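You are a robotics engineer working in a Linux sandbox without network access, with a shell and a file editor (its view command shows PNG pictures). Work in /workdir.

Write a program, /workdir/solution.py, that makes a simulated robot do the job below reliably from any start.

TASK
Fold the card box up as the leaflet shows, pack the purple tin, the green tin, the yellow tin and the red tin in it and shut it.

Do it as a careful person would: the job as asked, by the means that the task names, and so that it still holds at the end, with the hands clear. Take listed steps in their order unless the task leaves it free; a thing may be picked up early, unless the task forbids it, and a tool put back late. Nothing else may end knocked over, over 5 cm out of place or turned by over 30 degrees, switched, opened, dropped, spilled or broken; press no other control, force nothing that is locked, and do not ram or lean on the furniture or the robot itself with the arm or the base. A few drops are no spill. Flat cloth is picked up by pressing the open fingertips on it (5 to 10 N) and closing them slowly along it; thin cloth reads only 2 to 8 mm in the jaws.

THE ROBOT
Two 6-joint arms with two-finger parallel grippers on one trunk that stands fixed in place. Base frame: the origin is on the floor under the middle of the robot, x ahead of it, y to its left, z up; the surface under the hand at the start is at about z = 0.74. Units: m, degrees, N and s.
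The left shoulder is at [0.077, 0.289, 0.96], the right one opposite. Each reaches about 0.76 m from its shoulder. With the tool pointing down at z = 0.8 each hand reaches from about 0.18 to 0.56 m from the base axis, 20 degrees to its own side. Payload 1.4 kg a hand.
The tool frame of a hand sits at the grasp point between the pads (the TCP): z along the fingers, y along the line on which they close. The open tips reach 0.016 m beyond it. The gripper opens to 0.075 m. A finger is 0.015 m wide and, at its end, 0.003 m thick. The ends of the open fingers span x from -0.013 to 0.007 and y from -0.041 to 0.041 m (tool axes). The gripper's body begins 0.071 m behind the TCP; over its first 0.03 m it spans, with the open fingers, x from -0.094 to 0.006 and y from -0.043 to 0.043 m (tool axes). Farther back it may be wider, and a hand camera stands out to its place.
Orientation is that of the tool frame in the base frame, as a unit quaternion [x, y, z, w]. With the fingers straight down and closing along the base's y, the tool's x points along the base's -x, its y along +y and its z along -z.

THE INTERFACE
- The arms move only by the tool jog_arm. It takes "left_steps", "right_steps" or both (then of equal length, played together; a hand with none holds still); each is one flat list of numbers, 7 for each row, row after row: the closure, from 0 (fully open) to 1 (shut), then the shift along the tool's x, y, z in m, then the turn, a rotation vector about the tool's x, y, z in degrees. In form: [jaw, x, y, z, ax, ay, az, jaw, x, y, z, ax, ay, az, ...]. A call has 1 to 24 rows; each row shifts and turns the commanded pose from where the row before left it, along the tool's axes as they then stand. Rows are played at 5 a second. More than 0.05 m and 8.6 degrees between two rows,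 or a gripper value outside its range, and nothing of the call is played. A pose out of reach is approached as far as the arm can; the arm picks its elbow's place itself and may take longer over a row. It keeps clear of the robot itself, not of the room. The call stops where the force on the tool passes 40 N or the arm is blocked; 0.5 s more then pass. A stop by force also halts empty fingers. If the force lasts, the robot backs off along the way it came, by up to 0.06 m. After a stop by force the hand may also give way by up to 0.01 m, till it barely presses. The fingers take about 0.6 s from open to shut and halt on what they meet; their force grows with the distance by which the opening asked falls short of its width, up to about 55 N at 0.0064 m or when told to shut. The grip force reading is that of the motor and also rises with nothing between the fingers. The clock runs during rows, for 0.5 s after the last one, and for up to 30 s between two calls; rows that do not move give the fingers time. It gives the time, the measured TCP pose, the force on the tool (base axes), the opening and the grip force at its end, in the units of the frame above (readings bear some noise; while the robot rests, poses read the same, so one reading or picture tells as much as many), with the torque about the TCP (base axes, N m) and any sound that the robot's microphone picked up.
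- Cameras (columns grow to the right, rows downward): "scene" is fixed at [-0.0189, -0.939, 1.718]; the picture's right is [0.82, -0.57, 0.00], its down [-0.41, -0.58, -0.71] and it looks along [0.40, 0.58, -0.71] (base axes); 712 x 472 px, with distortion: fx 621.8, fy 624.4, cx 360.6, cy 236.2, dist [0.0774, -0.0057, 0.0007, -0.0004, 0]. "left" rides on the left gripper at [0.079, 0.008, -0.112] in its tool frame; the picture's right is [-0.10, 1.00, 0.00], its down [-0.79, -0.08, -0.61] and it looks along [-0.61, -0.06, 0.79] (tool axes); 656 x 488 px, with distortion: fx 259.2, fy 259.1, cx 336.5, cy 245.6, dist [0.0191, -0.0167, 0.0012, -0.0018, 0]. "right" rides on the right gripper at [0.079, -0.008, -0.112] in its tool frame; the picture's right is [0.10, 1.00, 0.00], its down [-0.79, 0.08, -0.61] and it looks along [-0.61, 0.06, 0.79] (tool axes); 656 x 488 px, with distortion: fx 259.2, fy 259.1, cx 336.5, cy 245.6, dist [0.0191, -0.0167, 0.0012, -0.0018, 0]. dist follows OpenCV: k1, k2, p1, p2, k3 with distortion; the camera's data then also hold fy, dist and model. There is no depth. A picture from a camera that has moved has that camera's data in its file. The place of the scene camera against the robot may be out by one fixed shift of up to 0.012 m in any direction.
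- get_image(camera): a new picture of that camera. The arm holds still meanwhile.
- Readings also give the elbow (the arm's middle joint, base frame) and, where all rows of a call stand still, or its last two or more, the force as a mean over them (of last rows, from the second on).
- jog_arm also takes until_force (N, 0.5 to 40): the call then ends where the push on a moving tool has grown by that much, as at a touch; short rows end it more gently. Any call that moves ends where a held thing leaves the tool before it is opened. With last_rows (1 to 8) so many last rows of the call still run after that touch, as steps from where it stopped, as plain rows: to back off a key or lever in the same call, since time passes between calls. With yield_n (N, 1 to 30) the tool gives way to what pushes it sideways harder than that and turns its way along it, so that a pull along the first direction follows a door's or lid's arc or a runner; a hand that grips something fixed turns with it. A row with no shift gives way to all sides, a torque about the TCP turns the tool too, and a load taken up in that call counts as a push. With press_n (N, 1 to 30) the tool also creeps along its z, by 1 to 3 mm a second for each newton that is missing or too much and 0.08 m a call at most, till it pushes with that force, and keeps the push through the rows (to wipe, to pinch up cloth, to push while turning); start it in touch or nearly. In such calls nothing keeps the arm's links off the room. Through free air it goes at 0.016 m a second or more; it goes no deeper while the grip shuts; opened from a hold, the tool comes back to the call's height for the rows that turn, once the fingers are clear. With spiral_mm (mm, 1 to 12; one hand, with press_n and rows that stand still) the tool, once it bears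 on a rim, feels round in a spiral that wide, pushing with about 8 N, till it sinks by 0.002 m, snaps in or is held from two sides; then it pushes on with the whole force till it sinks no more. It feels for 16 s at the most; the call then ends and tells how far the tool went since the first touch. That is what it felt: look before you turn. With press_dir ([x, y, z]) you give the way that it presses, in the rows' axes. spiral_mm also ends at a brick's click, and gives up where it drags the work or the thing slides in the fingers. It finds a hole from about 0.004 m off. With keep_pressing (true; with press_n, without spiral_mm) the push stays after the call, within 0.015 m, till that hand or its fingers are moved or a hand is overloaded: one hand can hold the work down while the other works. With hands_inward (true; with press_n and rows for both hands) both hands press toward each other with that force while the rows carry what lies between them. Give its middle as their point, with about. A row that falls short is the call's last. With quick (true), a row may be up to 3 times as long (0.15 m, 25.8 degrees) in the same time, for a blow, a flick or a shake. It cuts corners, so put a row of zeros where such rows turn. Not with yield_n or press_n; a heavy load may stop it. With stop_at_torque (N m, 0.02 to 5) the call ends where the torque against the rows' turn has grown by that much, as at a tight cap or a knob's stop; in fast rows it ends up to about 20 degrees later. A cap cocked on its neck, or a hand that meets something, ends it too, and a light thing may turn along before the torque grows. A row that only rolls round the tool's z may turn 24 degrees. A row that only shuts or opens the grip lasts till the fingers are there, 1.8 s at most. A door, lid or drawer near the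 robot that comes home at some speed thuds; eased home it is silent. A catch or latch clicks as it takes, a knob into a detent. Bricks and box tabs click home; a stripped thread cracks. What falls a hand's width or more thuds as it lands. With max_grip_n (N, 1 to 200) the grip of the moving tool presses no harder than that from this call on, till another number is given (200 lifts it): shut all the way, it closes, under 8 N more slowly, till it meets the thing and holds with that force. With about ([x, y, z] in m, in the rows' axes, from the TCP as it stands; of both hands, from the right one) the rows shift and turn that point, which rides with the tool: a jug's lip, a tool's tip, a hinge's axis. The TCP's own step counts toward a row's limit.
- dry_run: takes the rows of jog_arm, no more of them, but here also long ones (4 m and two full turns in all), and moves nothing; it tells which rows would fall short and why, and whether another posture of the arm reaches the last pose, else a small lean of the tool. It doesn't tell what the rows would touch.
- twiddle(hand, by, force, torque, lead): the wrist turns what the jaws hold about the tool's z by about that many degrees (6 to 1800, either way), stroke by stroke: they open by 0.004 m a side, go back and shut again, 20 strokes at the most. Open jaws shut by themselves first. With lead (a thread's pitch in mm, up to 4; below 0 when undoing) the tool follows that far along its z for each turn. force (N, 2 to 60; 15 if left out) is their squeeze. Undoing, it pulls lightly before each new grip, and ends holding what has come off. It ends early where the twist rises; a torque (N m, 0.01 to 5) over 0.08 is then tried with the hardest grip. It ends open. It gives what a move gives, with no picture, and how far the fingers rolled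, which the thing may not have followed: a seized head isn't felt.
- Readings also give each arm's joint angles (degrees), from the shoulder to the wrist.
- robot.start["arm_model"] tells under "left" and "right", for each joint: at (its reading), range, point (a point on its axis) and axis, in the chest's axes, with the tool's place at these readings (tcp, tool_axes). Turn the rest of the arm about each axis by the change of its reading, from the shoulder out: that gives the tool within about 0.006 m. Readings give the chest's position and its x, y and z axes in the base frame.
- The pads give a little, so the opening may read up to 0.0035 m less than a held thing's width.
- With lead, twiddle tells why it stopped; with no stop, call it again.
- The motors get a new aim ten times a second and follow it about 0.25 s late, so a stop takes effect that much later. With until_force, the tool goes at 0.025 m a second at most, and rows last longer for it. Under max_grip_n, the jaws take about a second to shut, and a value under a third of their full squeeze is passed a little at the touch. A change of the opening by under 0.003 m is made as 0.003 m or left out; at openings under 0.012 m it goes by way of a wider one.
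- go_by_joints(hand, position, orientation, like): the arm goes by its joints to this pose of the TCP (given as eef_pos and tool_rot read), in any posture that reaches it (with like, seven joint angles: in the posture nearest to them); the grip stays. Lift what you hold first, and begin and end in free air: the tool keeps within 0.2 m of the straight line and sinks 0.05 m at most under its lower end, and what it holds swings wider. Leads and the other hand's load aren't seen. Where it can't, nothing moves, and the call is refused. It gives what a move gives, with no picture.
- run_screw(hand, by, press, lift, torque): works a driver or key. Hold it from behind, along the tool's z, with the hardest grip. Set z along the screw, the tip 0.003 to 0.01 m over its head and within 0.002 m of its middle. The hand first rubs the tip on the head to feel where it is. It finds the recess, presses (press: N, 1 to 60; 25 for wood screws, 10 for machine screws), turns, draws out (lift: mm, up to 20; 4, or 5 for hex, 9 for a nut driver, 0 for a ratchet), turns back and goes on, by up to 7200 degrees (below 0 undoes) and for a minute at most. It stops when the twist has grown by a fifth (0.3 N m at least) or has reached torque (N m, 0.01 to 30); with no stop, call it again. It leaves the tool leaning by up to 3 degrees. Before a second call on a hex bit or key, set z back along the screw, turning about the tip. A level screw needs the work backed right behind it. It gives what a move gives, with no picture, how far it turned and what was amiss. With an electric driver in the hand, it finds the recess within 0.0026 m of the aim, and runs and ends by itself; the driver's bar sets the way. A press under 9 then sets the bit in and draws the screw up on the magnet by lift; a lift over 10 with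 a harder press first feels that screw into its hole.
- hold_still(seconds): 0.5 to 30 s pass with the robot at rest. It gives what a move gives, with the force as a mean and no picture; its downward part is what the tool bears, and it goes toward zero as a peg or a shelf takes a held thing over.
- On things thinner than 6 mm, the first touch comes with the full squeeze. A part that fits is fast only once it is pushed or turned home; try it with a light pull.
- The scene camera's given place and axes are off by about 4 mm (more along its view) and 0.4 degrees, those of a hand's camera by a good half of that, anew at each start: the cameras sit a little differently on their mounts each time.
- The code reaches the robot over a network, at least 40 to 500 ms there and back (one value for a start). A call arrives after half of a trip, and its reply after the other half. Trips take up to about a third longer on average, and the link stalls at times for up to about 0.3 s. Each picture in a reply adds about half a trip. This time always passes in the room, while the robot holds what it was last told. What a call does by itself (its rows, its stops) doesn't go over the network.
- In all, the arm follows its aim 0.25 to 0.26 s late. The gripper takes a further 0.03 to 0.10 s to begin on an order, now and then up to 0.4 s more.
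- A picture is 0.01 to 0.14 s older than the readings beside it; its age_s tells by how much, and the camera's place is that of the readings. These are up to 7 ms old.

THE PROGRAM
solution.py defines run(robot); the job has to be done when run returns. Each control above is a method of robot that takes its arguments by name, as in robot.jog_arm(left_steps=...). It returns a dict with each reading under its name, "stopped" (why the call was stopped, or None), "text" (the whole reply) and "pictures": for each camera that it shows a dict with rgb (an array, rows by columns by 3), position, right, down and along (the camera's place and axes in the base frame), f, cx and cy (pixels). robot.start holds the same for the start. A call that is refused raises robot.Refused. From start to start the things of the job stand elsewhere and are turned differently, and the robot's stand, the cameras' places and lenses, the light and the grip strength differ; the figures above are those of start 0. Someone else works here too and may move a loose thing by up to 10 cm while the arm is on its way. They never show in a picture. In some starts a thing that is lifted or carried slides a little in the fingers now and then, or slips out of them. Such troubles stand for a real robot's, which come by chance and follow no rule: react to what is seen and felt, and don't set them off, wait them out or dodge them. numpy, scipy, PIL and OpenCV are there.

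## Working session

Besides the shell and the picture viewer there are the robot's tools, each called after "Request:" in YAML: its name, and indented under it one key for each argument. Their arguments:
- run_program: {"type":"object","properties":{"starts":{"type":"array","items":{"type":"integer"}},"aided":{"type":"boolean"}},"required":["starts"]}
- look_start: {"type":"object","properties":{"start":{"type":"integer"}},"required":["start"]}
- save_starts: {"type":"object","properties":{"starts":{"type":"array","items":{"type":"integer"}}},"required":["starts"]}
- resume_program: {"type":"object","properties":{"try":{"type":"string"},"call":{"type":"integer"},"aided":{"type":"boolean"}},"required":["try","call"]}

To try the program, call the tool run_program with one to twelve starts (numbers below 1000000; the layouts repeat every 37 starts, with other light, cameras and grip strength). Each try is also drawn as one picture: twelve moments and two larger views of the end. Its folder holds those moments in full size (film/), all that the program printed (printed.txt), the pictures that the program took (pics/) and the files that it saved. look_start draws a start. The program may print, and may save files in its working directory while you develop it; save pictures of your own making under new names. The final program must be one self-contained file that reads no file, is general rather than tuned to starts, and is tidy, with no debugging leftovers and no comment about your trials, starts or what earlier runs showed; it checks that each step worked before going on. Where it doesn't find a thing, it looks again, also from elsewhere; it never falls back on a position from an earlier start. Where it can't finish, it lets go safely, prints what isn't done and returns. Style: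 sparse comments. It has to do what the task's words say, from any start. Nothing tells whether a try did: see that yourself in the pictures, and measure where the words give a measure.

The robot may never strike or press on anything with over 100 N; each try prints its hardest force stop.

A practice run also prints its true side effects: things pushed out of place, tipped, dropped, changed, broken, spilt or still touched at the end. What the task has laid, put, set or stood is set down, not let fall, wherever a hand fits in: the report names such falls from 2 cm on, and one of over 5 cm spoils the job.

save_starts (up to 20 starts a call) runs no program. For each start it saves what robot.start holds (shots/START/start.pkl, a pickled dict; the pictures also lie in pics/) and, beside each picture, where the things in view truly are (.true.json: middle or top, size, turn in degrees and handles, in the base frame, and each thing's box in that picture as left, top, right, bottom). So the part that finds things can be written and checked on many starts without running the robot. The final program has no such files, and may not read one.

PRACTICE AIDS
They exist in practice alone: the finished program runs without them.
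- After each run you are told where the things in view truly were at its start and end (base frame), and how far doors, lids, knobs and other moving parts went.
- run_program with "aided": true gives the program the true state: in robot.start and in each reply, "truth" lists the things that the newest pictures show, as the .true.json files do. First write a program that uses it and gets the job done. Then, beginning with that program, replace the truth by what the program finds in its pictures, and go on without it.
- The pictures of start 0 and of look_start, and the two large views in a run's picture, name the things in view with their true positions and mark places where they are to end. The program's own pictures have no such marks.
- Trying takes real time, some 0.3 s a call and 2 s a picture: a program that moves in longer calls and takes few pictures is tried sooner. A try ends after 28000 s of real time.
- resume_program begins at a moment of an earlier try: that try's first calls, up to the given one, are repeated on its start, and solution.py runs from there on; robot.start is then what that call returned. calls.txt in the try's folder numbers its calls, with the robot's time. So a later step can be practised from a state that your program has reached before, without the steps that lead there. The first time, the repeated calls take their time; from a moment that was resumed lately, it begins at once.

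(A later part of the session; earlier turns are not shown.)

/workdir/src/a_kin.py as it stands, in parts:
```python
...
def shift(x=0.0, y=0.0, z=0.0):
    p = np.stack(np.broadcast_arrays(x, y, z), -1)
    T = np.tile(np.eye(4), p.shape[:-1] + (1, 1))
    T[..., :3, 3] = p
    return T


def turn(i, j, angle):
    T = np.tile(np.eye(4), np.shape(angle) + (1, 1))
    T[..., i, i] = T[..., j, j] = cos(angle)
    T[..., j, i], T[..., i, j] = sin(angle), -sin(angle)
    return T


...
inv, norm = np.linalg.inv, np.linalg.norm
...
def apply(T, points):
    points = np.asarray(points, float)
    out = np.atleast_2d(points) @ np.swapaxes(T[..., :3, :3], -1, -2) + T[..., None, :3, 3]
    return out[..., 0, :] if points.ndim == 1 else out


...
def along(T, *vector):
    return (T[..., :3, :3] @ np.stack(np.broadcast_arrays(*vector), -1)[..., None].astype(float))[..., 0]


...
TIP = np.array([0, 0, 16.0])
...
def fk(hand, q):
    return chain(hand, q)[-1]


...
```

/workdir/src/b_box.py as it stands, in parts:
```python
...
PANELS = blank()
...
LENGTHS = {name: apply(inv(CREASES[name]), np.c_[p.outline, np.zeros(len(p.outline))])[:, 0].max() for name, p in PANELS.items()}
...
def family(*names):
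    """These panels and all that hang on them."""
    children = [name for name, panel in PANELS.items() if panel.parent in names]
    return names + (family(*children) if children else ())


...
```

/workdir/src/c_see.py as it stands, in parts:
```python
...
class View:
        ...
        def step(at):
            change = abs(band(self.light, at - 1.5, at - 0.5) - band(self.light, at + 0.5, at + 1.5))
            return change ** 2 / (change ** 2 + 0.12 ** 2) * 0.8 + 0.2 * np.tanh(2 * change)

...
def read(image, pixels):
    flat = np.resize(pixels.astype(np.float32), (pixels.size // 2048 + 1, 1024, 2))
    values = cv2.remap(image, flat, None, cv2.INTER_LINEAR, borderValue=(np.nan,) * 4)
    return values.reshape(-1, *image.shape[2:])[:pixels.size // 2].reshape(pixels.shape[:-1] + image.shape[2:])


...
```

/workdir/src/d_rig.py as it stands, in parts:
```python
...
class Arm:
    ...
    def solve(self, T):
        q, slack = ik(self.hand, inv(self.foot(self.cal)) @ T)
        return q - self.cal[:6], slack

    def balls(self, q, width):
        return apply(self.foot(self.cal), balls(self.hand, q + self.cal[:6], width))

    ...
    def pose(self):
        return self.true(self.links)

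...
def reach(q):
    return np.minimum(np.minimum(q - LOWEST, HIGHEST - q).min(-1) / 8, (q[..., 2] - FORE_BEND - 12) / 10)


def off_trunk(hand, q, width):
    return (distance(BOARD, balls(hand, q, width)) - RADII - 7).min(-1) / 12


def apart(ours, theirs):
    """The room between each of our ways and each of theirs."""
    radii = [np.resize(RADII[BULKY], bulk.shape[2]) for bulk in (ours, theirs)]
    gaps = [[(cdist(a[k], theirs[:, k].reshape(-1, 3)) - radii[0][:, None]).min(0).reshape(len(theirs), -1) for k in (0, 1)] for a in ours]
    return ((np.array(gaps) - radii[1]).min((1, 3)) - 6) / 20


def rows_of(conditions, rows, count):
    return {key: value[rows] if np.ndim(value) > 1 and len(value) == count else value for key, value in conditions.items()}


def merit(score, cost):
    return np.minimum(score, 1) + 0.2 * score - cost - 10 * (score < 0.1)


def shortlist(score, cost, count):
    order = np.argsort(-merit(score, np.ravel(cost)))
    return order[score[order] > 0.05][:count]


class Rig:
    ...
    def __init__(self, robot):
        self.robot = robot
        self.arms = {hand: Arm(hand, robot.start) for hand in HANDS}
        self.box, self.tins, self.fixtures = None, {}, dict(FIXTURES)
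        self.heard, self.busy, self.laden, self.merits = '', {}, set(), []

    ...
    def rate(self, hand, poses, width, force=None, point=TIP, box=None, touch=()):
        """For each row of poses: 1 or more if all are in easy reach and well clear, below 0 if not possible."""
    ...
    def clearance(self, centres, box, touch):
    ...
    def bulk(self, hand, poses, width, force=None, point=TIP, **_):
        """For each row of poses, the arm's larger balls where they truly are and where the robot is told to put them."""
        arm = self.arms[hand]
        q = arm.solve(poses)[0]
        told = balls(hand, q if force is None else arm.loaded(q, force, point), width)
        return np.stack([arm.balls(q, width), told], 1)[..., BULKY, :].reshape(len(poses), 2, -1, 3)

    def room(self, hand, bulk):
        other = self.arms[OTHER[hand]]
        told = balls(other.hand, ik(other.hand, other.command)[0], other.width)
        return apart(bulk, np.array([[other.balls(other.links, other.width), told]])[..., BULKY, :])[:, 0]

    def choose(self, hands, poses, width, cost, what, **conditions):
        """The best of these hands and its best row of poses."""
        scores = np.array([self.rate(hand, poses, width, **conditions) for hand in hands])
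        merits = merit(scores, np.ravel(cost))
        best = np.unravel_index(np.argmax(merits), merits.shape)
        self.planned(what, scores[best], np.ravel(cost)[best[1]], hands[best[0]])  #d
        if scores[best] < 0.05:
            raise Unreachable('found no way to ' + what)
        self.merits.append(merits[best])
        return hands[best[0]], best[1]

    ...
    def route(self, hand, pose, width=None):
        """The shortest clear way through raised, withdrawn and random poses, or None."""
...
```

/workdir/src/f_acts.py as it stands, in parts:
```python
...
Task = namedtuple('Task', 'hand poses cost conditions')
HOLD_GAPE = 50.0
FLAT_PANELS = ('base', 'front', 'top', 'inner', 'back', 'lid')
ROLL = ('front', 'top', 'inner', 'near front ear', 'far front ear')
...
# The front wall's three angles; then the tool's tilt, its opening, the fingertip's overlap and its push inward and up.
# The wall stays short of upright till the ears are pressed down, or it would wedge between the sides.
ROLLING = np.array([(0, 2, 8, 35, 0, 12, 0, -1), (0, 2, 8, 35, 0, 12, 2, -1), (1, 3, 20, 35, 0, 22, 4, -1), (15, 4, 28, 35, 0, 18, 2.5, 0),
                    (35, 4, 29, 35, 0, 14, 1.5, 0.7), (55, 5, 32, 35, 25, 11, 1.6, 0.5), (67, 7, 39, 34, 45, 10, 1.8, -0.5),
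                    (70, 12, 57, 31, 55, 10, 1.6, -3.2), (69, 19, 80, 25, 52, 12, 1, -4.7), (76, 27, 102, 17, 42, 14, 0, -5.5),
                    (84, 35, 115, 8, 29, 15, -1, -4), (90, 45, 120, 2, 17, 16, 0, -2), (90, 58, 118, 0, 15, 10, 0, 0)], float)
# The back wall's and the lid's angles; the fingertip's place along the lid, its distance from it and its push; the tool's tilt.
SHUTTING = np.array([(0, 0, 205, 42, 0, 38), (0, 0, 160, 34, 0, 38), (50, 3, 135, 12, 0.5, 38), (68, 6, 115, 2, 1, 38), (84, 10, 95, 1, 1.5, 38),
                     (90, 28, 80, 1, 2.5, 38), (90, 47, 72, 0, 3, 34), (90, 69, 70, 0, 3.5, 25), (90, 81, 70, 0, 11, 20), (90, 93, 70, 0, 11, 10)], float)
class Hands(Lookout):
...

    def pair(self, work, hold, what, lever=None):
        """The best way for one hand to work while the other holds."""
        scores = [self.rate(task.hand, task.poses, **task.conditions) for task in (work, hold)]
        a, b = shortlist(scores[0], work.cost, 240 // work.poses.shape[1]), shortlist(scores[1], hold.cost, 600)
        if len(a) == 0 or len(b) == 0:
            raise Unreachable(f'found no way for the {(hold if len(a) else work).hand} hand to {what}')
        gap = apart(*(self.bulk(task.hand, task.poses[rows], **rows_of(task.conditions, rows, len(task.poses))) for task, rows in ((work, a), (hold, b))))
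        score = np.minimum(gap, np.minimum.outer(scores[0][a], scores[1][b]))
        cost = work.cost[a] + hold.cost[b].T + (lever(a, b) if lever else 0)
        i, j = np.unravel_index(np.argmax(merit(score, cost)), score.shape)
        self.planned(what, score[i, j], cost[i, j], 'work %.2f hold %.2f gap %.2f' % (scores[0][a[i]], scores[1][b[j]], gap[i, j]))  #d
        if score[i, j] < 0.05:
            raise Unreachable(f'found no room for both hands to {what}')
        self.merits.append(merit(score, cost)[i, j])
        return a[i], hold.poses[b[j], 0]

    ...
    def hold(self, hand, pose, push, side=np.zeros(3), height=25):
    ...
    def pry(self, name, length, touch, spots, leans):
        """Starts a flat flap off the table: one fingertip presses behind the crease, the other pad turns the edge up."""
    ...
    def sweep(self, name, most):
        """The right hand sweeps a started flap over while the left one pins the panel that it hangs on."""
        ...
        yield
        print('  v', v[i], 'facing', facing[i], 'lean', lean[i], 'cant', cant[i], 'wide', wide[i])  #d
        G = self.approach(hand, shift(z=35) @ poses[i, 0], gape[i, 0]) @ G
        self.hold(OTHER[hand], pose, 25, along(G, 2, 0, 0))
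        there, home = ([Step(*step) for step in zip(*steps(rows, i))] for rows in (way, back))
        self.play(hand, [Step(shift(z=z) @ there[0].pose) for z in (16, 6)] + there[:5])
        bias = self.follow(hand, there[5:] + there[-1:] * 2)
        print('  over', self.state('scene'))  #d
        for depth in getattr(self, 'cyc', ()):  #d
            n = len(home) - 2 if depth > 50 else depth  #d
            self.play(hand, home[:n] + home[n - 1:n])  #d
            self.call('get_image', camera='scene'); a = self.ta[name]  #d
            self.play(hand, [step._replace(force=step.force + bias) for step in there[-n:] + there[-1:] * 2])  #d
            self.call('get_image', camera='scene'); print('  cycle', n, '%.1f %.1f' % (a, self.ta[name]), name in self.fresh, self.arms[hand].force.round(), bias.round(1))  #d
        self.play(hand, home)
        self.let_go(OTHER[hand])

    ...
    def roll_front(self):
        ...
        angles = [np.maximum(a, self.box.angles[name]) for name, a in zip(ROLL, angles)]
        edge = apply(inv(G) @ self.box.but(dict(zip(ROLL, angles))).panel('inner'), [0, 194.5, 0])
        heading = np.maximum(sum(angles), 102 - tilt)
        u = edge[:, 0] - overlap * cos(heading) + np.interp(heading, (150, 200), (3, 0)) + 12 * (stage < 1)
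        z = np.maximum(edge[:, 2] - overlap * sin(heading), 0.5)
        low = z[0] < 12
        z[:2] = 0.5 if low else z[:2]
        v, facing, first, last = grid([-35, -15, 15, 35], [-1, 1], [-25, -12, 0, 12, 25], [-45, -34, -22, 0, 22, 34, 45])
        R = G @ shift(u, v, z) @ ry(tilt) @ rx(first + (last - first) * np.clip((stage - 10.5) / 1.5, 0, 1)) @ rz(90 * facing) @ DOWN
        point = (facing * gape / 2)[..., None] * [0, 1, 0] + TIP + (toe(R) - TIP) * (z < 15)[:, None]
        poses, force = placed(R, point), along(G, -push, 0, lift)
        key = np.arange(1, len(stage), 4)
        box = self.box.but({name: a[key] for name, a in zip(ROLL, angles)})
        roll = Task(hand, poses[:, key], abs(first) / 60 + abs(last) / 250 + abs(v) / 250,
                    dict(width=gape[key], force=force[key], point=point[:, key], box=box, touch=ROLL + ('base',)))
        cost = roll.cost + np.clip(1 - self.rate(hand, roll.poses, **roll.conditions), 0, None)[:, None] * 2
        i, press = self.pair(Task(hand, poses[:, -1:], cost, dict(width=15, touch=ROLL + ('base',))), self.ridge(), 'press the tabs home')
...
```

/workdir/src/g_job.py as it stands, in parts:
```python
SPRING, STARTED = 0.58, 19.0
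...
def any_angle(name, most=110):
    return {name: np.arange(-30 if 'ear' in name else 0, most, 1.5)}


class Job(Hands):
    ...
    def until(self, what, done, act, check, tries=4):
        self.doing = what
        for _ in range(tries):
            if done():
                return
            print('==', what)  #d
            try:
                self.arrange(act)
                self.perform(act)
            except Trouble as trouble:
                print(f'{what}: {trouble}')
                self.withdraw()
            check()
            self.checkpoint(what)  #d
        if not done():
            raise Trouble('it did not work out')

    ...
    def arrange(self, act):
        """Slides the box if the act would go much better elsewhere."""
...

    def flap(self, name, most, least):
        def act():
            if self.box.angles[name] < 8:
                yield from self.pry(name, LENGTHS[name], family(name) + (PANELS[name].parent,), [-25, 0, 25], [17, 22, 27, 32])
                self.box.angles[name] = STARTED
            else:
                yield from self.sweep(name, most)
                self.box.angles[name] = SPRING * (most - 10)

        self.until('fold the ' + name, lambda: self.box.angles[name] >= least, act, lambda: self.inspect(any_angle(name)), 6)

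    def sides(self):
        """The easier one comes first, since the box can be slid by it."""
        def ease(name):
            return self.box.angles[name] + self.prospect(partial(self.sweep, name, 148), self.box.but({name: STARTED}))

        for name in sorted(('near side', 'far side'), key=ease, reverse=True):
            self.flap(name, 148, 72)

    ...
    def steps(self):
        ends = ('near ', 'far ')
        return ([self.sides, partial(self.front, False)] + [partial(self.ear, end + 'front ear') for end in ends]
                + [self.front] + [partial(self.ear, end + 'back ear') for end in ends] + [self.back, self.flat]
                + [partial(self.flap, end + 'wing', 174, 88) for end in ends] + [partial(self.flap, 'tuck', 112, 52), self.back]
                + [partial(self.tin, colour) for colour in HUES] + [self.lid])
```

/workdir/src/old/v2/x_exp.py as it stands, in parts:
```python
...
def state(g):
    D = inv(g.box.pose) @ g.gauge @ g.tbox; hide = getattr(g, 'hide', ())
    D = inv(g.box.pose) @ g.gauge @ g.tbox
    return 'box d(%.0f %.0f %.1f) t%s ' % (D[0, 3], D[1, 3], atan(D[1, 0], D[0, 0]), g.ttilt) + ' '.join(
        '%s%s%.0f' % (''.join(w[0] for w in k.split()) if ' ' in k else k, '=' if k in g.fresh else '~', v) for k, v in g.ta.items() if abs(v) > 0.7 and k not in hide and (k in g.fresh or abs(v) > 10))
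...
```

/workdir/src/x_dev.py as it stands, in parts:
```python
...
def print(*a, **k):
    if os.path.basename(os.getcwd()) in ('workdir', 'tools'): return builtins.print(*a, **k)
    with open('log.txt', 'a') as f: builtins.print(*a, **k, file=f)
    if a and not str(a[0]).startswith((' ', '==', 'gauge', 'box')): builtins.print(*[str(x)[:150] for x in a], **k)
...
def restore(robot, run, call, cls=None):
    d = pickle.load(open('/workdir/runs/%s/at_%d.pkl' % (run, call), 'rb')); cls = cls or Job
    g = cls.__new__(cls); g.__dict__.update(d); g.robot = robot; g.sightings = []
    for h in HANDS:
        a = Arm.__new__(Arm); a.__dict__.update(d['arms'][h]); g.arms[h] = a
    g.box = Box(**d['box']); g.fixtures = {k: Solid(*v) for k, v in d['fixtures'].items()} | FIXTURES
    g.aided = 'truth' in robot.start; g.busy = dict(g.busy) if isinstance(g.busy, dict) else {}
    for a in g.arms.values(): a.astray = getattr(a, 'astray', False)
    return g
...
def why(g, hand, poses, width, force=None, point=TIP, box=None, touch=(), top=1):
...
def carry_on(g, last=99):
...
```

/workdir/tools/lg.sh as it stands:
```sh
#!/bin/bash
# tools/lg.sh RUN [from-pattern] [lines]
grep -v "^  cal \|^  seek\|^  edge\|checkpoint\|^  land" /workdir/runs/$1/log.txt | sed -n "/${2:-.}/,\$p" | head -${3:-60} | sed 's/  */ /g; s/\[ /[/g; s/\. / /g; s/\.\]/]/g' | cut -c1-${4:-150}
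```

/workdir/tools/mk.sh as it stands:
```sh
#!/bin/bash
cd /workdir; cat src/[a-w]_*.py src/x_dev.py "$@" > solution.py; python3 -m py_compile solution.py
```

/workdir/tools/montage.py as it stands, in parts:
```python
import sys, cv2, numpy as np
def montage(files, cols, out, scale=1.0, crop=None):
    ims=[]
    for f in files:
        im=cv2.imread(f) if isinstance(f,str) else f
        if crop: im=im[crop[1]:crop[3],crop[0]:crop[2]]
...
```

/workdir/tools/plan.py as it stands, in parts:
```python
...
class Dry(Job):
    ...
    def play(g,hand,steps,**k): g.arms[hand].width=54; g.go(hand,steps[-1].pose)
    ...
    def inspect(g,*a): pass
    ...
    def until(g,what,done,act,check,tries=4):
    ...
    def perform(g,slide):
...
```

```bash
cd /workdir && cat tools/lib.py tools/plan.py; tools/lg.sh 079_start8 . 60 200
```

```text
import sys; sys.path.insert(0,'/workdir/tools')
import glob, pickle, time
from dev import loadpic, truth, boxpose
from montage import montage
for _f in sorted(glob.glob('/workdir/src/[a-x]_*.py')): exec(compile(open(_f).read(),_f,'exec'))
def startdata(s):
    st=pickle.load(open(f'/workdir/shots/{s}/start.pkl','rb')); c,a=boxpose(truth(s))
    return st, shift(c[0]*1000,c[1]*1000,TABLE)@rz(np.degrees(a))
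def startview(st,cam):
    B={h:balls(h,ik(h,tool_pose(st,h))[0],75) for h in HANDS}; o=[cam,OTHER[cam]] if cam in HANDS else HANDS
    return View(st['pictures'][cam],camera_pose(st['pictures'][cam]),np.vstack([B[h] for h in o]))
def draw(view,box=None,camera=None,text='',scale=1):
    im=view.lens['rgb'][:,:,::-1].copy(); im[np.isnan(view.free)]//=2; im[np.isnan(view.free),0]+=50
    im=cv2.resize(im,None,fx=scale,fy=scale,interpolation=cv2.INTER_CUBIC)
    if box is not None:
        o=view.outline(box,view.pose if camera is None else camera)
        for p,op in zip(o.pixels[o.seen],o.open[o.seen]): cv2.circle(im,tuple(((p+.5)*scale*16-8).astype(int)),20,(0,255,0) if op else (255,255,0),-1,cv2.LINE_AA,4)
    cv2.putText(im,text,(3,18),0,0.6,(0,255,255),2); return im
"""Planning only: python3 tools/plan.py [-v] starts..."""
exec(open('/workdir/tools/lib.py').read())
ROOM=pickle.load(open('/workdir/tmp/leaflets.pkl','rb'))
import builtins
class Dry(Job):
    verbose=False
    def __init__(g,s):
        st,B=startdata(s); Job.__init__(g,type('R',(),{'start':st})); g.box=Box(B); L,(near,left,right)=ROOM[s]; T=truth(s); g.log=[]
        if s==26: L=shift(642,-75,TABLE)
        left=round((left-22)/50)*50+22 if s not in(26,24,19) else right+745; near=near if near>100 else 120 if s==12 else 170
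        g.top=np.array([(near,left-745),(L[0,3],left)]); g.fixtures.update(leaflet=leaflet_solid(L),wall=wall_solid(left-765))
        g.tins={c:np.array(T[c+' tin']['centre'])*1000-[0,0,10] for c in HUES}
        for h in HANDS: g.go(h,shift(280,330*SIDE[h],960)@DOWN)
    def go(g,hand,pose,width=None):
        a=g.arms[hand]; a.q=a.aim=a.solve(pose)[0]; a.command=fk(hand,a.q)
    def park(g,hand): g.go(hand,shift(280,330*SIDE[hand],960)@DOWN)
    def play(g,hand,steps,**k): g.arms[hand].width=54; g.go(hand,steps[-1].pose)
    def follow(g,hand,steps): pass
    def land(g,hand,pose,point=None): g.go(hand,pose); return 0
    def look(g,hand): return np.eye(4)
    def inspect(g,*a): pass
    def spot(g,hand,colour,place): return place
    def checkpoint(g,n): pass
    def planned(g,what,score,cost,text):
        if getattr(g,'quiet',0): return
        g.log.append((what,score,cost))
        if g.verbose: builtins.print('  plan',what,'%.2f cost %.2f'%(score,cost),text)
    def until(g,what,done,act,check,tries=4):
        for _ in range(2):
            if done(): break
            B=g.box.pose; n=len(g.log); g.arrange(act)
            if g.box.pose is not B: g.log[n:]=[('-> %.0f,%.0f,%.0f'%(*g.box.pose[:2,3],yaw_of(g.box.pose)),-2,0)]
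            n=len(g.log)
            try: next(act())
            except Unreachable as e:
                if g.verbose: builtins.print(e)
                g.log[n:]=[(what,-1,0)]
            g.busy.clear(); g.fake(what)
    def perform(g,slide):
        next(slide()); B=slide.args[1]
        g.tins.update({c:apply(B@inv(g.box.pose),p) for c,p in g.tins.items() if g.packed(c)}); g.box.pose=B
    def fake(g,what):
        A=g.box.angles; n=what.split('the ')[1]
        if n=='front wall': A.update(dict(top=4,inner=12) if A['top']<1 else LATCHED|{e+k:90 for e in('near ','far ') for k in('side','front ear')})
        elif n=='back wall': A['back']=29
        elif n=='lid flat': A['back']=3
        elif n=='lid': A.update(back=88,lid=94)
        elif 'tin' in n: g.tins[n[:-4]]=apply(g.box.pose,[*SPOTS[n[:-4]],3])
        elif 'ear' in n: A[n]=84
        else: A[n]=19 if A[n]<8 else 80 if 'side' in n else 96 if 'wing' in n else 58
def code(what):
    if what[0]=='-': return what.replace(' ','')
    w=what.split(); return ('p' if w[0]=='start' else '')+''.join(x[0] for x in w[2:]).upper()
def report(s,g):
    B=startdata(s)[1]
    builtins.print('%2d %3.0f %4.0f %3.0f lf%3.0f |'%(s,B[0,3],B[1,3],yaw_of(B),g.top[1,0]-B[0,3]),' '.join('%s%s'%(code(w),'' if sc==-2 else '!' if sc<0 else ':%.1f'%sc+('c%.1f'%c if c>1 else '')) for w,sc,c in g.log if sc<0.3 or c>1.6),flush=True)
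if __name__=='__main__':
    args=sys.argv[1:]; Dry.verbose='-v' in args
    if not Dry.verbose: print=lambda *a,**k:None
    else: Dry.explain=0.3
    for s in [int(a) for a in args if a!='-v']:
        g=Dry(s)
        for step in g.steps(): step()
        report(s,g)
gauge [-6.4 -4.1 0 0 0 -0.7] {'purple': [-2.0, 2.0], 'green': [-2.0, 0.0], 'yellow': [-2.0, 4.0], 'red': [-4.0, 0.0]}
box [334 -69] -24 top [[164.0, -473.0], [524.0, 270.0]]
== fold the far side
 plan start the far side 1.31 cost 0.05 right
 v -25 facing 1 cant 0 most 32
 look #42 right 43/43 fix [0.7 0.2 0.4] d(-1 -0 -0.2) 
 u -17.3 [65 65 65 64 64 63 62 61] d(1 -1 -0.7) fs=43
 inspect #61 right 119/126 44/44 fix [1.7 1.2 0.9] d(-0 -2 -0.5) fs=17/17
== fold the far side
 plan fold the far side 1.10 cost 0.70 work 1.28 hold 1.50 gap 1.10
 v [-50] facing [1] lean [-15] cant [20] wide [1]
 look #63 right 83/87 fix [1.3 0.4 0.5] d(-1 -2 -0.6) 
 hold left [-30 -9 7] tilt 12 [1 -0 -27]
 lag right 8 [-7 -2 -1] [-7 -0 -2]
 over d(-1 -2 -0.7) fs=138 fbe=-7 ffe=-7
 inspect #87 left 145/161 53/61 fix [-3.5 -3.3 1 ] d(2 1 -0.3) fs=76/76
== fold the near side
 plan start the near side 1.16 cost 0.25 right
 v -25 facing -1 cant 12 most 32
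 look #90 right 43/46 fix [1.5 -0.8 1.7] d(1 2 -0.2) 
 u -17.5 [72 64 64 64 63 61 60 57 54] d(-0 2 -0.2) ns=41
 inspect #109 right 105/143 22/37 fix [0.7 -0.6 1.1] d(-1 1 -0.5) ns=15/17
 inspect #112 left 123/164 39/43 fix [-1.9 -0.1 0.5] d(2 3 -0.3) ns=15/17
== fold the near side
 arrange -inf -> -0.08 ('far side', array([370., -32]), -15)
 plan slide the box 0.87 cost 0.58 right
 look #115 right 90/97 fix [3.3 1.9 0.9] d(1 1 -0.7) 
 inspect #122 right 138/147 fix [-1 2.6 2.3] d(3 -1 -0.1) 
 plan fold the near side 0.89 cost 0.96 work 1.01 hold 1.04 gap 0.89
 v [30] facing [-1] lean [-8] cant [-20] wide [1]
 look #124 right 71/79 fix [0.9 -0 2.5] d(2 -1 -0.2) 
 hold left [29 58 9] tilt 0 [-1 0 -26]
 lag right 6 [10 2 -1] [8 2 -4]
 over d(3 -2 0.8) ns=140 nbe=-10 nfe=-10
 inspect #146 right 127/144 37/46 fix [2.4 -0 0.5] d(1 -3 0.4) ns=74/76 nfe=4/-1
== fold the near front ear
 plan fold the near front ear 1.47 cost 0.07 work 1.47 hold 1.50 gap 3.08
 tilt [42] swing [0] cant [0]
 look #148 left 102/120 fix [0.8 20.2 2.7] d(11 -19 2.1) nfe=4/-1
fold the near front ear: the box has been moved
 inspect #154 left 171/209 11/18 fix [-2 -24.7 -0.6] d(1 3 0.0) nfe=2/-1 fs=71/74
 inspect #157 right 142/160 13/18 fix [2.2 -20.4 1 ] d(0 -1 0.0) nfe=1/-1 fs=70/74
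== fold the near front ear
 plan fold the near front ear 1.47 cost 0.07 work 1.47 hold 1.50 gap 2.81
 tilt [42] swing [0] cant [0]
 look #160 left 78/100 fix [-3.7 0.1 2.6] d(4 -0 0.0) fs=71/74
 hold right [34 -108 5] tilt 0 [0 1 -21]
 over d(4 -0 -0.1) ns=82 nfe=151 fs=74
 inspect #185 left 140/159 19/23 fix [0.4 -1.5 1.8] d(4 2 0.4) nfe=82/81 fs=69/74
== fold the far front ear
 plan fold the far front ear 1.43 cost 0.80 work 1.43 hold 1.50 gap 2.04
 tilt [42] swing [24] cant [-10]
 look #187 left 73/101 fix [8.2 -0.9 1 ] d(0 -0 1.2) fs=69/72
 hold right [27 -113 4] tilt 0 [0 1 -21]
 over d(0 -0 1.2) fs=86 ffe=157
 inspect #212 left 129/158 18/23 fix [-1.7 0.3 1.6] d(1 1 0.2) fs=74/75 ffe=85/84
== fold the front wall
 plan start the top 0.95 cost 0.45 left
 v -15 facing -1 cant -25 most 37
 look #214 left 58/80 fix [2.4 4.4 1.3] d(0 -3 0.2) 
```

```bash
cd /workdir && cat > tmp/t.py <<'E'
exec(open('/workdir/tools/lib.py').read())
g=restore(type('R',(),{'start':{}}),'079_start8',146)
def go(hand,pose,width=None):
    a=g.arms[hand]
    way=g.route(hand,pose,width)
    if hand=='left':
        q=a.solve(pose)[0]; print('reach',reach(q),'clear',g.clearance(a.balls(q,75),g.box,()),'trunk',off_trunk(hand,q,75),'room',g.room(hand,g.bulk(hand,pose[None,None],75)), g.room(hand,g.bulk(hand,pose[None,None],50)), apply(inv(g.box.pose)@pose,TIP))
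        why(g,hand,pose[None,None],75); raise SystemExit
    a.q=a.aim=a.solve(pose)[0]; a.command=fk(hand,a.q); a.width=width
g.go=go; g.look=lambda h:np.eye(4)
list(g.sweep('far side',148))
E
OMP_NUM_THREADS=1 python3 tmp/t.py
```

```text
  plan fold the far side 0.61 cost 0.41 work 0.66 hold 0.61 gap 0.79
  v [-10.] facing [1] lean [-15] cant [10] wide [1]
  route left lack 1.39 [ 0.7  -0.29]
reach 0.22490519342908222 clear 0.44217640865683255 trunk 3.5977313495840613 room [0.01314363] [0.01314363] [-30.          -2.7495377   31.38094609]
  why left j4[0]=0.22 near back ear[0]=0.44 near side[0]=0.63
```

```bash
cd /workdir && tools/e <<'E'
cut('f',"        for depth in getattr(self, 'cyc', ()):  #d","        self.play(hand, home)\n","""        # A crease that has been worked hard springs back less.
        for _ in range(2 * (parent == 'base')):
            self.play(hand, home[:6] + [step._replace(force=step.force + bias) for step in there[-6:] + there[-1:]])
            force = there[-1].force + bias
            for _ in range(2):
                force = force + along(G, 0.2, 0, 1) * -np.clip(23 + self.arms[hand].force[2], -7, 7)
                self.play(hand, [there[-1]._replace(force=force)] * 3)
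            print('  worked', self.state('scene'), self.arms[hand].force.round(), force.round())  #d
""")
cut('f',"ROLLING = np.array(","# The back wall's and","""ROLLING = np.array([(0, 2, 8, 35, 0, 12, 0, -1), (0, 2, 8, 35, 0, 12, 2, -1), (1, 3, 20, 35, 0, 22, 4, -1), (15, 4, 28, 35, 0, 18, 2.5, 0),
                    (35, 4, 29, 35, 0, 14, 1.5, 0.7), (55, 5, 32, 35, 25, 11, 1.6, 0.5), (67, 7, 39, 34, 45, 10, 1.8, -0.5),
                    (70, 12, 57, 33, 55, 10, 1.6, -3.2), (70, 16, 74, 32, 53, 12, 1, -4.5), (87, 15, 65, 32, 47, 12, 2, -2.7),
                    (88, 25, 90, 23, 41, 13, 2, -5), (89, 35, 110, 13, 28, 14, 2.5, -4.5), (90, 45, 120, 3, 17, 16, 1.5, -2),
                    (90, 58, 118, 0, 15, 10, 0, 0)], float)
""")
sub('f',"# The wall stays short of upright till the ears are pressed down, or it would wedge between the sides.","# The inner wall is bent before the front wall is upright, or that would be pushed in between the sides.")
sub('f',"np.clip((stage - 10.5) / 1.5, 0, 1)","np.clip((stage - 11.5) / 1.5, 0, 1)")
sub('f',"""        scores = [self.rate(task.hand, task.poses, **task.conditions) for task in (work, hold)]
        a, b = shortlist(scores[0], work.cost, 240 // work.poses.shape[1]), shortlist(scores[1], hold.cost, 600)
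""","""        work, hold = (task._replace(cost=self.shaken(task.cost)) for task in (work, hold))
        scores = [np.minimum(self.rate(task.hand, task.poses, **task.conditions), 0.1 + reach(self.arms[task.hand].solve(ABOVE @ task.poses[:, 0])[0]))
                  for task in (work, hold)]
        a, b = shortlist(scores[0], work.cost, 240 // work.poses.shape[1]), shortlist(scores[1], hold.cost, 400)
""")
sub('f',"""        gap = apart(*(self.bulk(task.hand, task.poses[rows], **rows_of(task.conditions, rows, len(task.poses))) for task, rows in ((work, a), (hold, b))))
""","""        gap = apart(self.extent(work, a), self.extent(hold, b))
""")
sub('f',"""    def pair(self, work, hold, what, lever=None):
""","""    def extent(self, task, rows):
        \"\"\"The arm's bulk along these rows of the task and above their start.\"\"\"
        return np.concatenate([self.bulk(task.hand, task.poses[rows], **rows_of(task.conditions, rows, len(task.poses))),
                               self.bulk(task.hand, ABOVE @ task.poses[rows, :1], HOLD_GAPE)], 2)

    def pair(self, work, hold, what, lever=None):
""")
sub('f',"HOLD_GAPE = 50.0\n","HOLD_GAPE, ABOVE = 50.0, shift(z=28)\n")
sub('d',"""        merits = merit(scores, np.ravel(cost))
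""","""        merits = merit(scores, np.ravel(self.shaken(cost)))
""")
sub('d',"""    def choose(self, hands,""","""    def shaken(self, cost):
        \"\"\"After a setback, another of the good ways gets its turn.\"\"\"
        return cost + 0.5 * bool(self.setbacks) * np.random.default_rng(self.setbacks).random(np.shape(cost))

    def choose(self, hands,""")
sub('d',"self.heard, self.busy, self.laden, self.merits = '', {}, set(), []","self.heard, self.busy, self.laden, self.merits, self.setbacks = '', {}, set(), [], 0")
sub('g',"""        self.doing = what
        for _ in range(tries):""","""        self.doing, self.setbacks = what, 0
        for _ in range(tries):""")
sub('g',"""                print(f'{what}: {trouble}')
""","""                print(f'{what}: {trouble}')
                self.setbacks += 1
""")
cut('g',"    def flap(self, name, most, least):","    def sides(self):","""    def flap(self, name, most, wanted):
        sweeps = []

        def act():
            if self.box.angles[name] < 8:
                yield from self.pry(name, LENGTHS[name], family(name) + (PANELS[name].parent,), [-25, 0, 25], [17, 22, 27, 32])
                self.box.angles[name] = STARTED
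            else:
                yield from self.sweep(name, most)
                self.box.angles[name] = SPRING * (most - 10)
                sweeps.append(most)

        self.until('fold the ' + name, lambda: self.box.angles[name] >= wanted - 4 * len(sweeps), act, lambda: self.inspect(any_angle(name)), 7)

""")
sub('g',"self.flap(name, 148, 72)","self.flap(name, 148, 83)")
sub('g',"'wing', 174, 88)","'wing', 174, 92)")
sub('g',"'tuck', 112, 52)","'tuck', 112, 56)")
sub('x',"g.aided = 'truth' in robot.start; g.busy =","g.setbacks = 0; g.aided = 'truth' in robot.start; g.busy =")
E
cat > tmp/r.py <<'E'
def run(robot):
    g = restore(robot, '079_start8', 146); g.next = 0; carry_on(g, 4)
    g.verbose = 2; g.watch = ['front', 'top', 'inner', 'near side', 'far side', 'near front ear', 'far front ear']
    try: g.arrange(g.roll_front); g.perform(g.roll_front)
    except Trouble as t: print(t)
    print('  end', g.state('left'))
E
tools/mk.sh tmp/r.py; OMP_NUM_THREADS=1 python3 tmp/t.py; sed -i 's/^    def follow(g,hand,steps): pass/    def follow(g,hand,steps,*a): pass/' tools/plan.py; sed -i "s/        if n=='front wall': A.update(dict(top=4,inner=12) if A\['top'\]<1 else/        if n=='inner wall': A.update(top=2,inner=20)\n        elif n=='front wall': A.update(dict(top=4,inner=12) if A['top']<1 else/; s/80 if 'side' in n/85 if 'side' in n/" tools/plan.py; tail -3 tmp/plan.txt; (OMP_NUM_THREADS=1 python3 tools/plan.py $(seq 0 36) > tmp/plan2.txt 2>&1 &)
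```

```text
  plan fold the far side 1.04 cost 0.92 work 1.07 hold 1.24 gap 1.04
  v [-50.] facing [1] lean [-15] cant [20] wide [1]
reach 1.4051194380474303 clear 1.0799870684755095 trunk 9.294087032670404 room [1.3103948] [1.3103948] [-10.          32.7495377   31.38094609]
  why left near front ear[0]=1.08 j6[0]=1.41 near side[0]=1.85
34 316 -121   4 lf223 | ->390,-80,0 ->370,-104,-15 ->380,28,-5 YT:0.2
35 425 -126   0 lf217 | ->390,-152,-5 ->420,-32,5 ->420,28,-10
36 275  -42  -1 lf253 | ->390,-20,-5 ->370,-20,0 ->370,-56,-5 ->400,28,-5 ->400,64,0
```

Request:
resume_program:
  try: "079_start8"
  call: 146
  aided: true

```text
start 8: the program ran to its end; ended at 786 s after 220 calls; force stops 0; side effects: tin box is still touched; tin box front is still touched; tin box inner is still touched; tin box back is still touched; picture: runs/082_start8/film.png
truly, at the start (base frame, m): card box middle [0.342, -0.068, 0.741], turned 157.0 degrees; purple tin middle [0.214, 0.196, 0.75], turned 146.0 degrees; card box inside top [0.341, -0.07, 0.743], turned 157.0 degrees; green tin middle [0.308, 0.2, 0.75], turned -167.0 degrees; yellow tin middle [0.426, 0.208, 0.75], turned 88.0 degrees; red tin middle [0.499, 0.209, 0.75], turned -90.0 degrees; card box right side middle [0.239, -0.024, 0.741], turned to 0.0 degrees (shut 90.0, open 0.0); card box right back ear middle [0.195, -0.126, 0.741], turned to 0.0 degrees (shut 90.0, open 0.0); card box back wall middle [0.298, -0.171, 0.741], turned to -0.0 degrees (shut 90.0, open 0.0); card box right front ear middle [0.284, 0.079, 0.741], turned to -0.0 degrees (shut 90.0, open 0.0); card box inner wall middle [0.409, 0.087, 0.741], turned to -0.0 degrees (shut 90.0, open 0.0); card box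 front wall middle [0.387, 0.035, 0.741], turned to -0.0 degrees (shut 90.0, open 0.0); card box wall top middle [0.398, 0.061, 0.741], turned to -0.0 degrees (shut 90.0, open 0.0); card box left side middle [0.445, -0.113, 0.741], turned to 0.0 degrees (shut 90.0, open 0.0); card box left back ear middle [0.401, -0.215, 0.741], turned to 0.0 degrees (shut 90.0, open 0.0); card box right lid wing middle [0.16, -0.232, 0.741], turned to 0.0 degrees (shut 90.0, open 0.0)
truly, at the end (base frame, m): card box middle [0.379, -0.046, 0.741], turned 175.0 degrees; purple tin middle [0.214, 0.196, 0.75], turned 146.0 degrees; green tin middle [0.308, 0.2, 0.75], turned -167.0 degrees; yellow tin middle [0.426, 0.208, 0.75], turned 88.0 degrees; red tin middle [0.499, 0.209, 0.75], turned -90.0 degrees; card box wall top middle [0.385, 0.027, 0.794], turned to 40.1 degrees (shut 90.0, open 0.0); card box inner wall middle [0.383, -0.001, 0.797], turned to 34.2 degrees (shut 90.0, open 0.0); card box front wall middle [0.386, 0.035, 0.767], turned to 101.7 degrees (shut 90.0, open 0.0); card box back wall middle [0.369, -0.158, 0.741], turned to 0.0 degrees (shut 90.0, open 0.0); card box right front ear middle [0.307, 0.02, 0.771], turned to 143.2 degrees (shut 90.0, open 0.0); card box left front ear middle [0.463, 0.004, 0.77], turned to 149.4 degrees (shut 90.0, open 0.0); card box right back ear middle [0.273, -0.149, 0.765], turned to -4.7 degrees (shut 90.0, open 0.0); card box right side middle [0.285, -0.038, 0.766], turned to 73.3 degrees (shut 90.0, open 0.0); card box left back ear middle [0.47, -0.165, 0.764], turned to -15.8 degrees (shut 90.0, open 0.0); card box left side middle [0.472, -0.055, 0.766], turned to 73.4 degrees (shut 90.0, open 0.0); card box lid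 middle [0.359, -0.265, 0.741], turned to -0.0 degrees (shut 90.0, open 0.0)
truly, parts that move: card box right side turns from 90 (shut) to 0 (open) degrees: 0 at the start, 0 to 142.9 on the way, 73.3 at the end; card box right back ear turns from 90 (shut) to 0 (open) degrees: 0 at the start, -17.9 to 0 on the way, -4.7 at the end; card box back wall turns from 90 (shut) to 0 (open) degrees: -0 at the start, -0.6 to 0.8 on the way, 0 at the end; card box right front ear turns from 90 (shut) to 0 (open) degrees: -0 at the start, -18 to 148.8 on the way, 143.2 at the end; card box inner wall turns from 90 (shut) to 0 (open) degrees: -0 at the start, -0 to 36.9 on the way, 34.2 at the end; card box front wall turns from 90 (shut) to 0 (open) degrees: -0 at the start, -1.9 to 102.3 on the way, 101.7 at the end; card box wall top turns from 90 (shut) to 0 (open) degrees: -0 at the start, -0 to 40.1 on the way, 40.1 at the end; card box left side turns from 90 (shut) to 0 (open) degrees: 0 at the start, 0 to 149.2 on the way, 73.4 at the end
fold the far front ear: the left hand is held up
the left hand is held up
```

```bash
cd /workdir && tools/lg.sh 082_start8 . 100 150 | grep -v "^ plan\|^ v \|^ tilt\|^ hold"; cat tmp/plan2.txt
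```

```text
== fold the near side
 look #148 right 63/81 fix [-0.1 0.3 1.3] d(2 -3 0.2) nfe=4/-1
 lag right 0 [-8 -2 -2] [3 3 0]
 over d(2 -3 0.1) ns=142 nbe=-15 nfe=-15
 worked d(2 -3 0.1) ns=142 nbe=-16 nfe=-16 [2 -3 -23] [3 -2 -16]
 worked d(2 -4 0.2) ns=143 nbe=-18 nfe=-18 [3 -2 -22] [3 -2 -16]
 inspect #174 left 163/200 57/76 fix [2.8 -2.3 -1.8] d(-1 -3 0.1) ns=84/84 nfe=3/-5 nbe=-3/-5
== fold the far side
 look #176 right 83/94 fix [1.3 2 1.2] d(-2 -4 -0.3) nfe=3/-5
 lag right 0 [14 5 3] [-6 -2 1]
 lag right 2 [6 5 3] [-6 -0 -1]
 over d(-2 -4 -0.3) nfe=-5 fs=139 fbe=-8 ffe=-8
 worked d(-2 -4 -0.3) nfe=-5 fs=148 fbe=-29 ffe=-29 [-3 3 -21] [-3 3 -19]
 worked d(-2 -4 -0.3) nfe=-5 fs=149 fbe=-36 ffe=-36 [-3 1 -18] [-3 3 -19]
 inspect #201 right 132/160 27/44 fix [-1.1 -4.7 1.3] d(-2 0 -0.0) ns=79/84 nfe=3/-5 fs=85/87 ffe=-0/-17 fbe=1/-17
 inspect #204 left 85/114 23/44 fix [0.9 -4.8 0.7] d(-3 -1 0.5) nfe=3/-5 fs=85/87 ffe=-1/-17 fbe=0/-17
== start the inner wall
 look #206 left 52/83 fix [-7 4.1 0.6] d(2 -3 -0.3) nfe=3/-5 ffe=-1/-17
 u -13.7 [67 65 65 65 65 64 64 63 62 61 60] d(2 -1 -0.4) nfe=-5 inner=37 top=14 ffe=-17
 inspect #225 left 154/222 35/46 fix [4 -1.8 0.9] d(1 1 0.6) front=-4/-0 top=0/2 inner=21/13 nfe=2/-5 fs=82/86 ffe=-2/-17
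== fold the near front ear
 look #227 left 101/125 fix [-4.8 6 3.2] d(7 -2 0.8) top=-2/2 inner=19/13 nfe=3/-5 fs=81/86 ffe=-2/-17
 over d(7 -2 0.7) nfe=149 inner=13 fs=86 fbe=-17
 inspect #251 left 143/178 13/23 fix [3.6 -5.2 -0.8] d(2 2 0.3) nfe=81/79 fs=83/86 fbe=-0/-17
 inspect #254 left 104/149 11/23 fix [-1.2 -4.5 0.7] d(5 1 -0.2) inner=20/13 nfe=82/79 fs=83/86 ffe=-2/-17
== fold the far front ear
 look #256 left 97/147 fix [4.5 1.6 -0.3] d(2 -1 0.0) inner=19/13 nfe=83/79 fs=82/86 ffe=-1/-17
 lag left 0 [-24 6 -14] [-4 1 -5]
fold the far front ear: the left hand is held up
 inspect #274 right 114/139 13/17 fix [3.8 0.6 2.2] d(-2 -4 -0.2) inner=19/13 ns=77/81 nfe=84/79 fs=74/75 ffe=-10/-12 fbe=-2/-16
== fold the far front ear
 arrange 0.05 -> 0.22 ('near side', array([370., -44]), -5)
 look #277 left 91/111 fix [-2.7 -0.1 -0.5] d(-0 -4 -0.5) inner=19/13 fbe=-1/-16
 inspect #284 left 188/209 fix [2.4 -3.1 1.1] d(-1 -0 -0.2) inner=17/13 nfe=78/79 fbe=-2/-16
 look #286 left 106/133 fix [-1.2 0.6 0.7] d(-0 0 -0.4) 
 over d(-0 0 -0.4) inner=13 fs=85 fbe=-16 ffe=155
 inspect #310 left 145/179 6/23 fix [1.1 0.2 1.4] d(1 1 0.3) inner=17/13 fs=74/84 ffe=89/155~ fbe=-2/-16
 inspect #313 left 84/112 15/23 fix [-1.3 -0.2 -0.2] d(2 1 0.2) inner=18/13 fs=79/84 ffe=84/83 fbe=-3/-16
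 arrange -0.15 -> -0.15 None
 look #315 left 90/137 fix [-1 4 2.5] d(3 -2 0.0) fs=80/84
 0 lag [5 2 -0] [0 -5 -2] w0 front=-0 top=2 inner=13 ns=76 fs=84 nfe=79 ffe=83
 2 lag [5 0 2] [3 -4 -1] w0 front=-0 top=2 inner=13 ns=76 fs=84 nfe=79 ffe=83
 4 lag [5 -2 2] [4 -12 -8] w0 front=-0 top=2 inner=13 ns=76 fs=84 nfe=79 ffe=83
 6 lag [-7 -0 -2] [0 -6 0] w0 front=1 top=10 inner=26 ns=76 fs=84 nfe=79 ffe=83
 8 lag [-7 2 -2] [-0 -4 2] w0 front=9 top=12 inner=30 ns=76 fs=84 nfe=79 ffe=83
 10 lag [-5 1 -2] [-2 -2 4] w0 front=20 top=12 inner=28 ns=76 fs=84 nfe=79 ffe=83
 12 lag [-1 -1 1] [-1 -2 3] w0 front=30 top=12 inner=28 ns=76 fs=84 nfe=79 ffe=83
 14 lag [-0 -0 2] [-1 -1 2] w13 front=42 top=12 inner=26 ns=76 fs=84 nfe=79 ffe=83
 16 lag [1 1 -0] [-0 -2 2] w24 front=54 top=11 inner=26 ns=76 fs=84 nfe=79 ffe=83
 18 lag [2 2 -1] [2 -3 -1] w34 front=62 top=11 inner=26 ns=76 fs=83 nfe=81 ffe=84
 20 lag [3 0 1] [1 -3 -1] w45 front=70 top=11 inner=26 ns=76 fs=83 nfe=83 ffe=86
 22 lag [3 -1 3] [0 -2 -1] w51 front=78 top=10 inner=24 ns=76 fs=83 nfe=86 ffe=87
 24 lag [2 -2 2] [1 -3 -3] w55 front=85 top=10 inner=24 ns=76 fs=83 nfe=88 ffe=89
 26 lag [1 -1 1] [1 -2 -4] w55 front=91 top=10 inner=24 ns=76 fs=83 nfe=92 ffe=91
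 28 lag [-0 -0 -1] [4 -3 -6] w52 front=91 top=14 inner=30 ns=76 fs=82 nfe=94 ffe=98
 30 lag [-0 -3 1] [3 -5 -5] w49 front=96 top=17 inner=32 ns=76 fs=78 nfe=116 ffe=125
 32 lag [-0 -4 2] [3 -6 -4] w46 front=101 top=18 inner=32 ns=74 fs=74 nfe=146 ffe=146
 34 lag [-4 5 -7] [-0 -3 -4] w43 front=101 top=32 inner=34 ns=72 fs=74 nfe=139 ffe=147
 36 lag [-5 9 -14] [6 -14 -22] w43 front=102 top=38 inner=33 ns=73 fs=74 nfe=141 ffe=151
 38 lag [-4 13 -19] [8 -14 -34] w37 front=102 top=40 inner=34 ns=73 fs=73 nfe=143 ffe=150
the left hand is held up
 end d(4 -3 -0.2) ns=73 nfe=143 inner=34 front=102 top=40 fs=73 fbe=-16 ffe=150
 0 478 -191  -8 lf211 | ->400,-188,-5 ->390,-212,0 ->400,-68,-5 ->440,-80,5 ->400,-68,-5 ->400,28,-5 YT:0.3 RT!
 1 372  -68 -10 lf160 | ->320,4,-10 ->390,-68,-5 ->400,28,-5 ->400,64,0
 2 325  -47  11 lf216 | ->400,4,-5 ->370,-32,-10 ->380,28,0 PT:0.3 ->400,64,0
```

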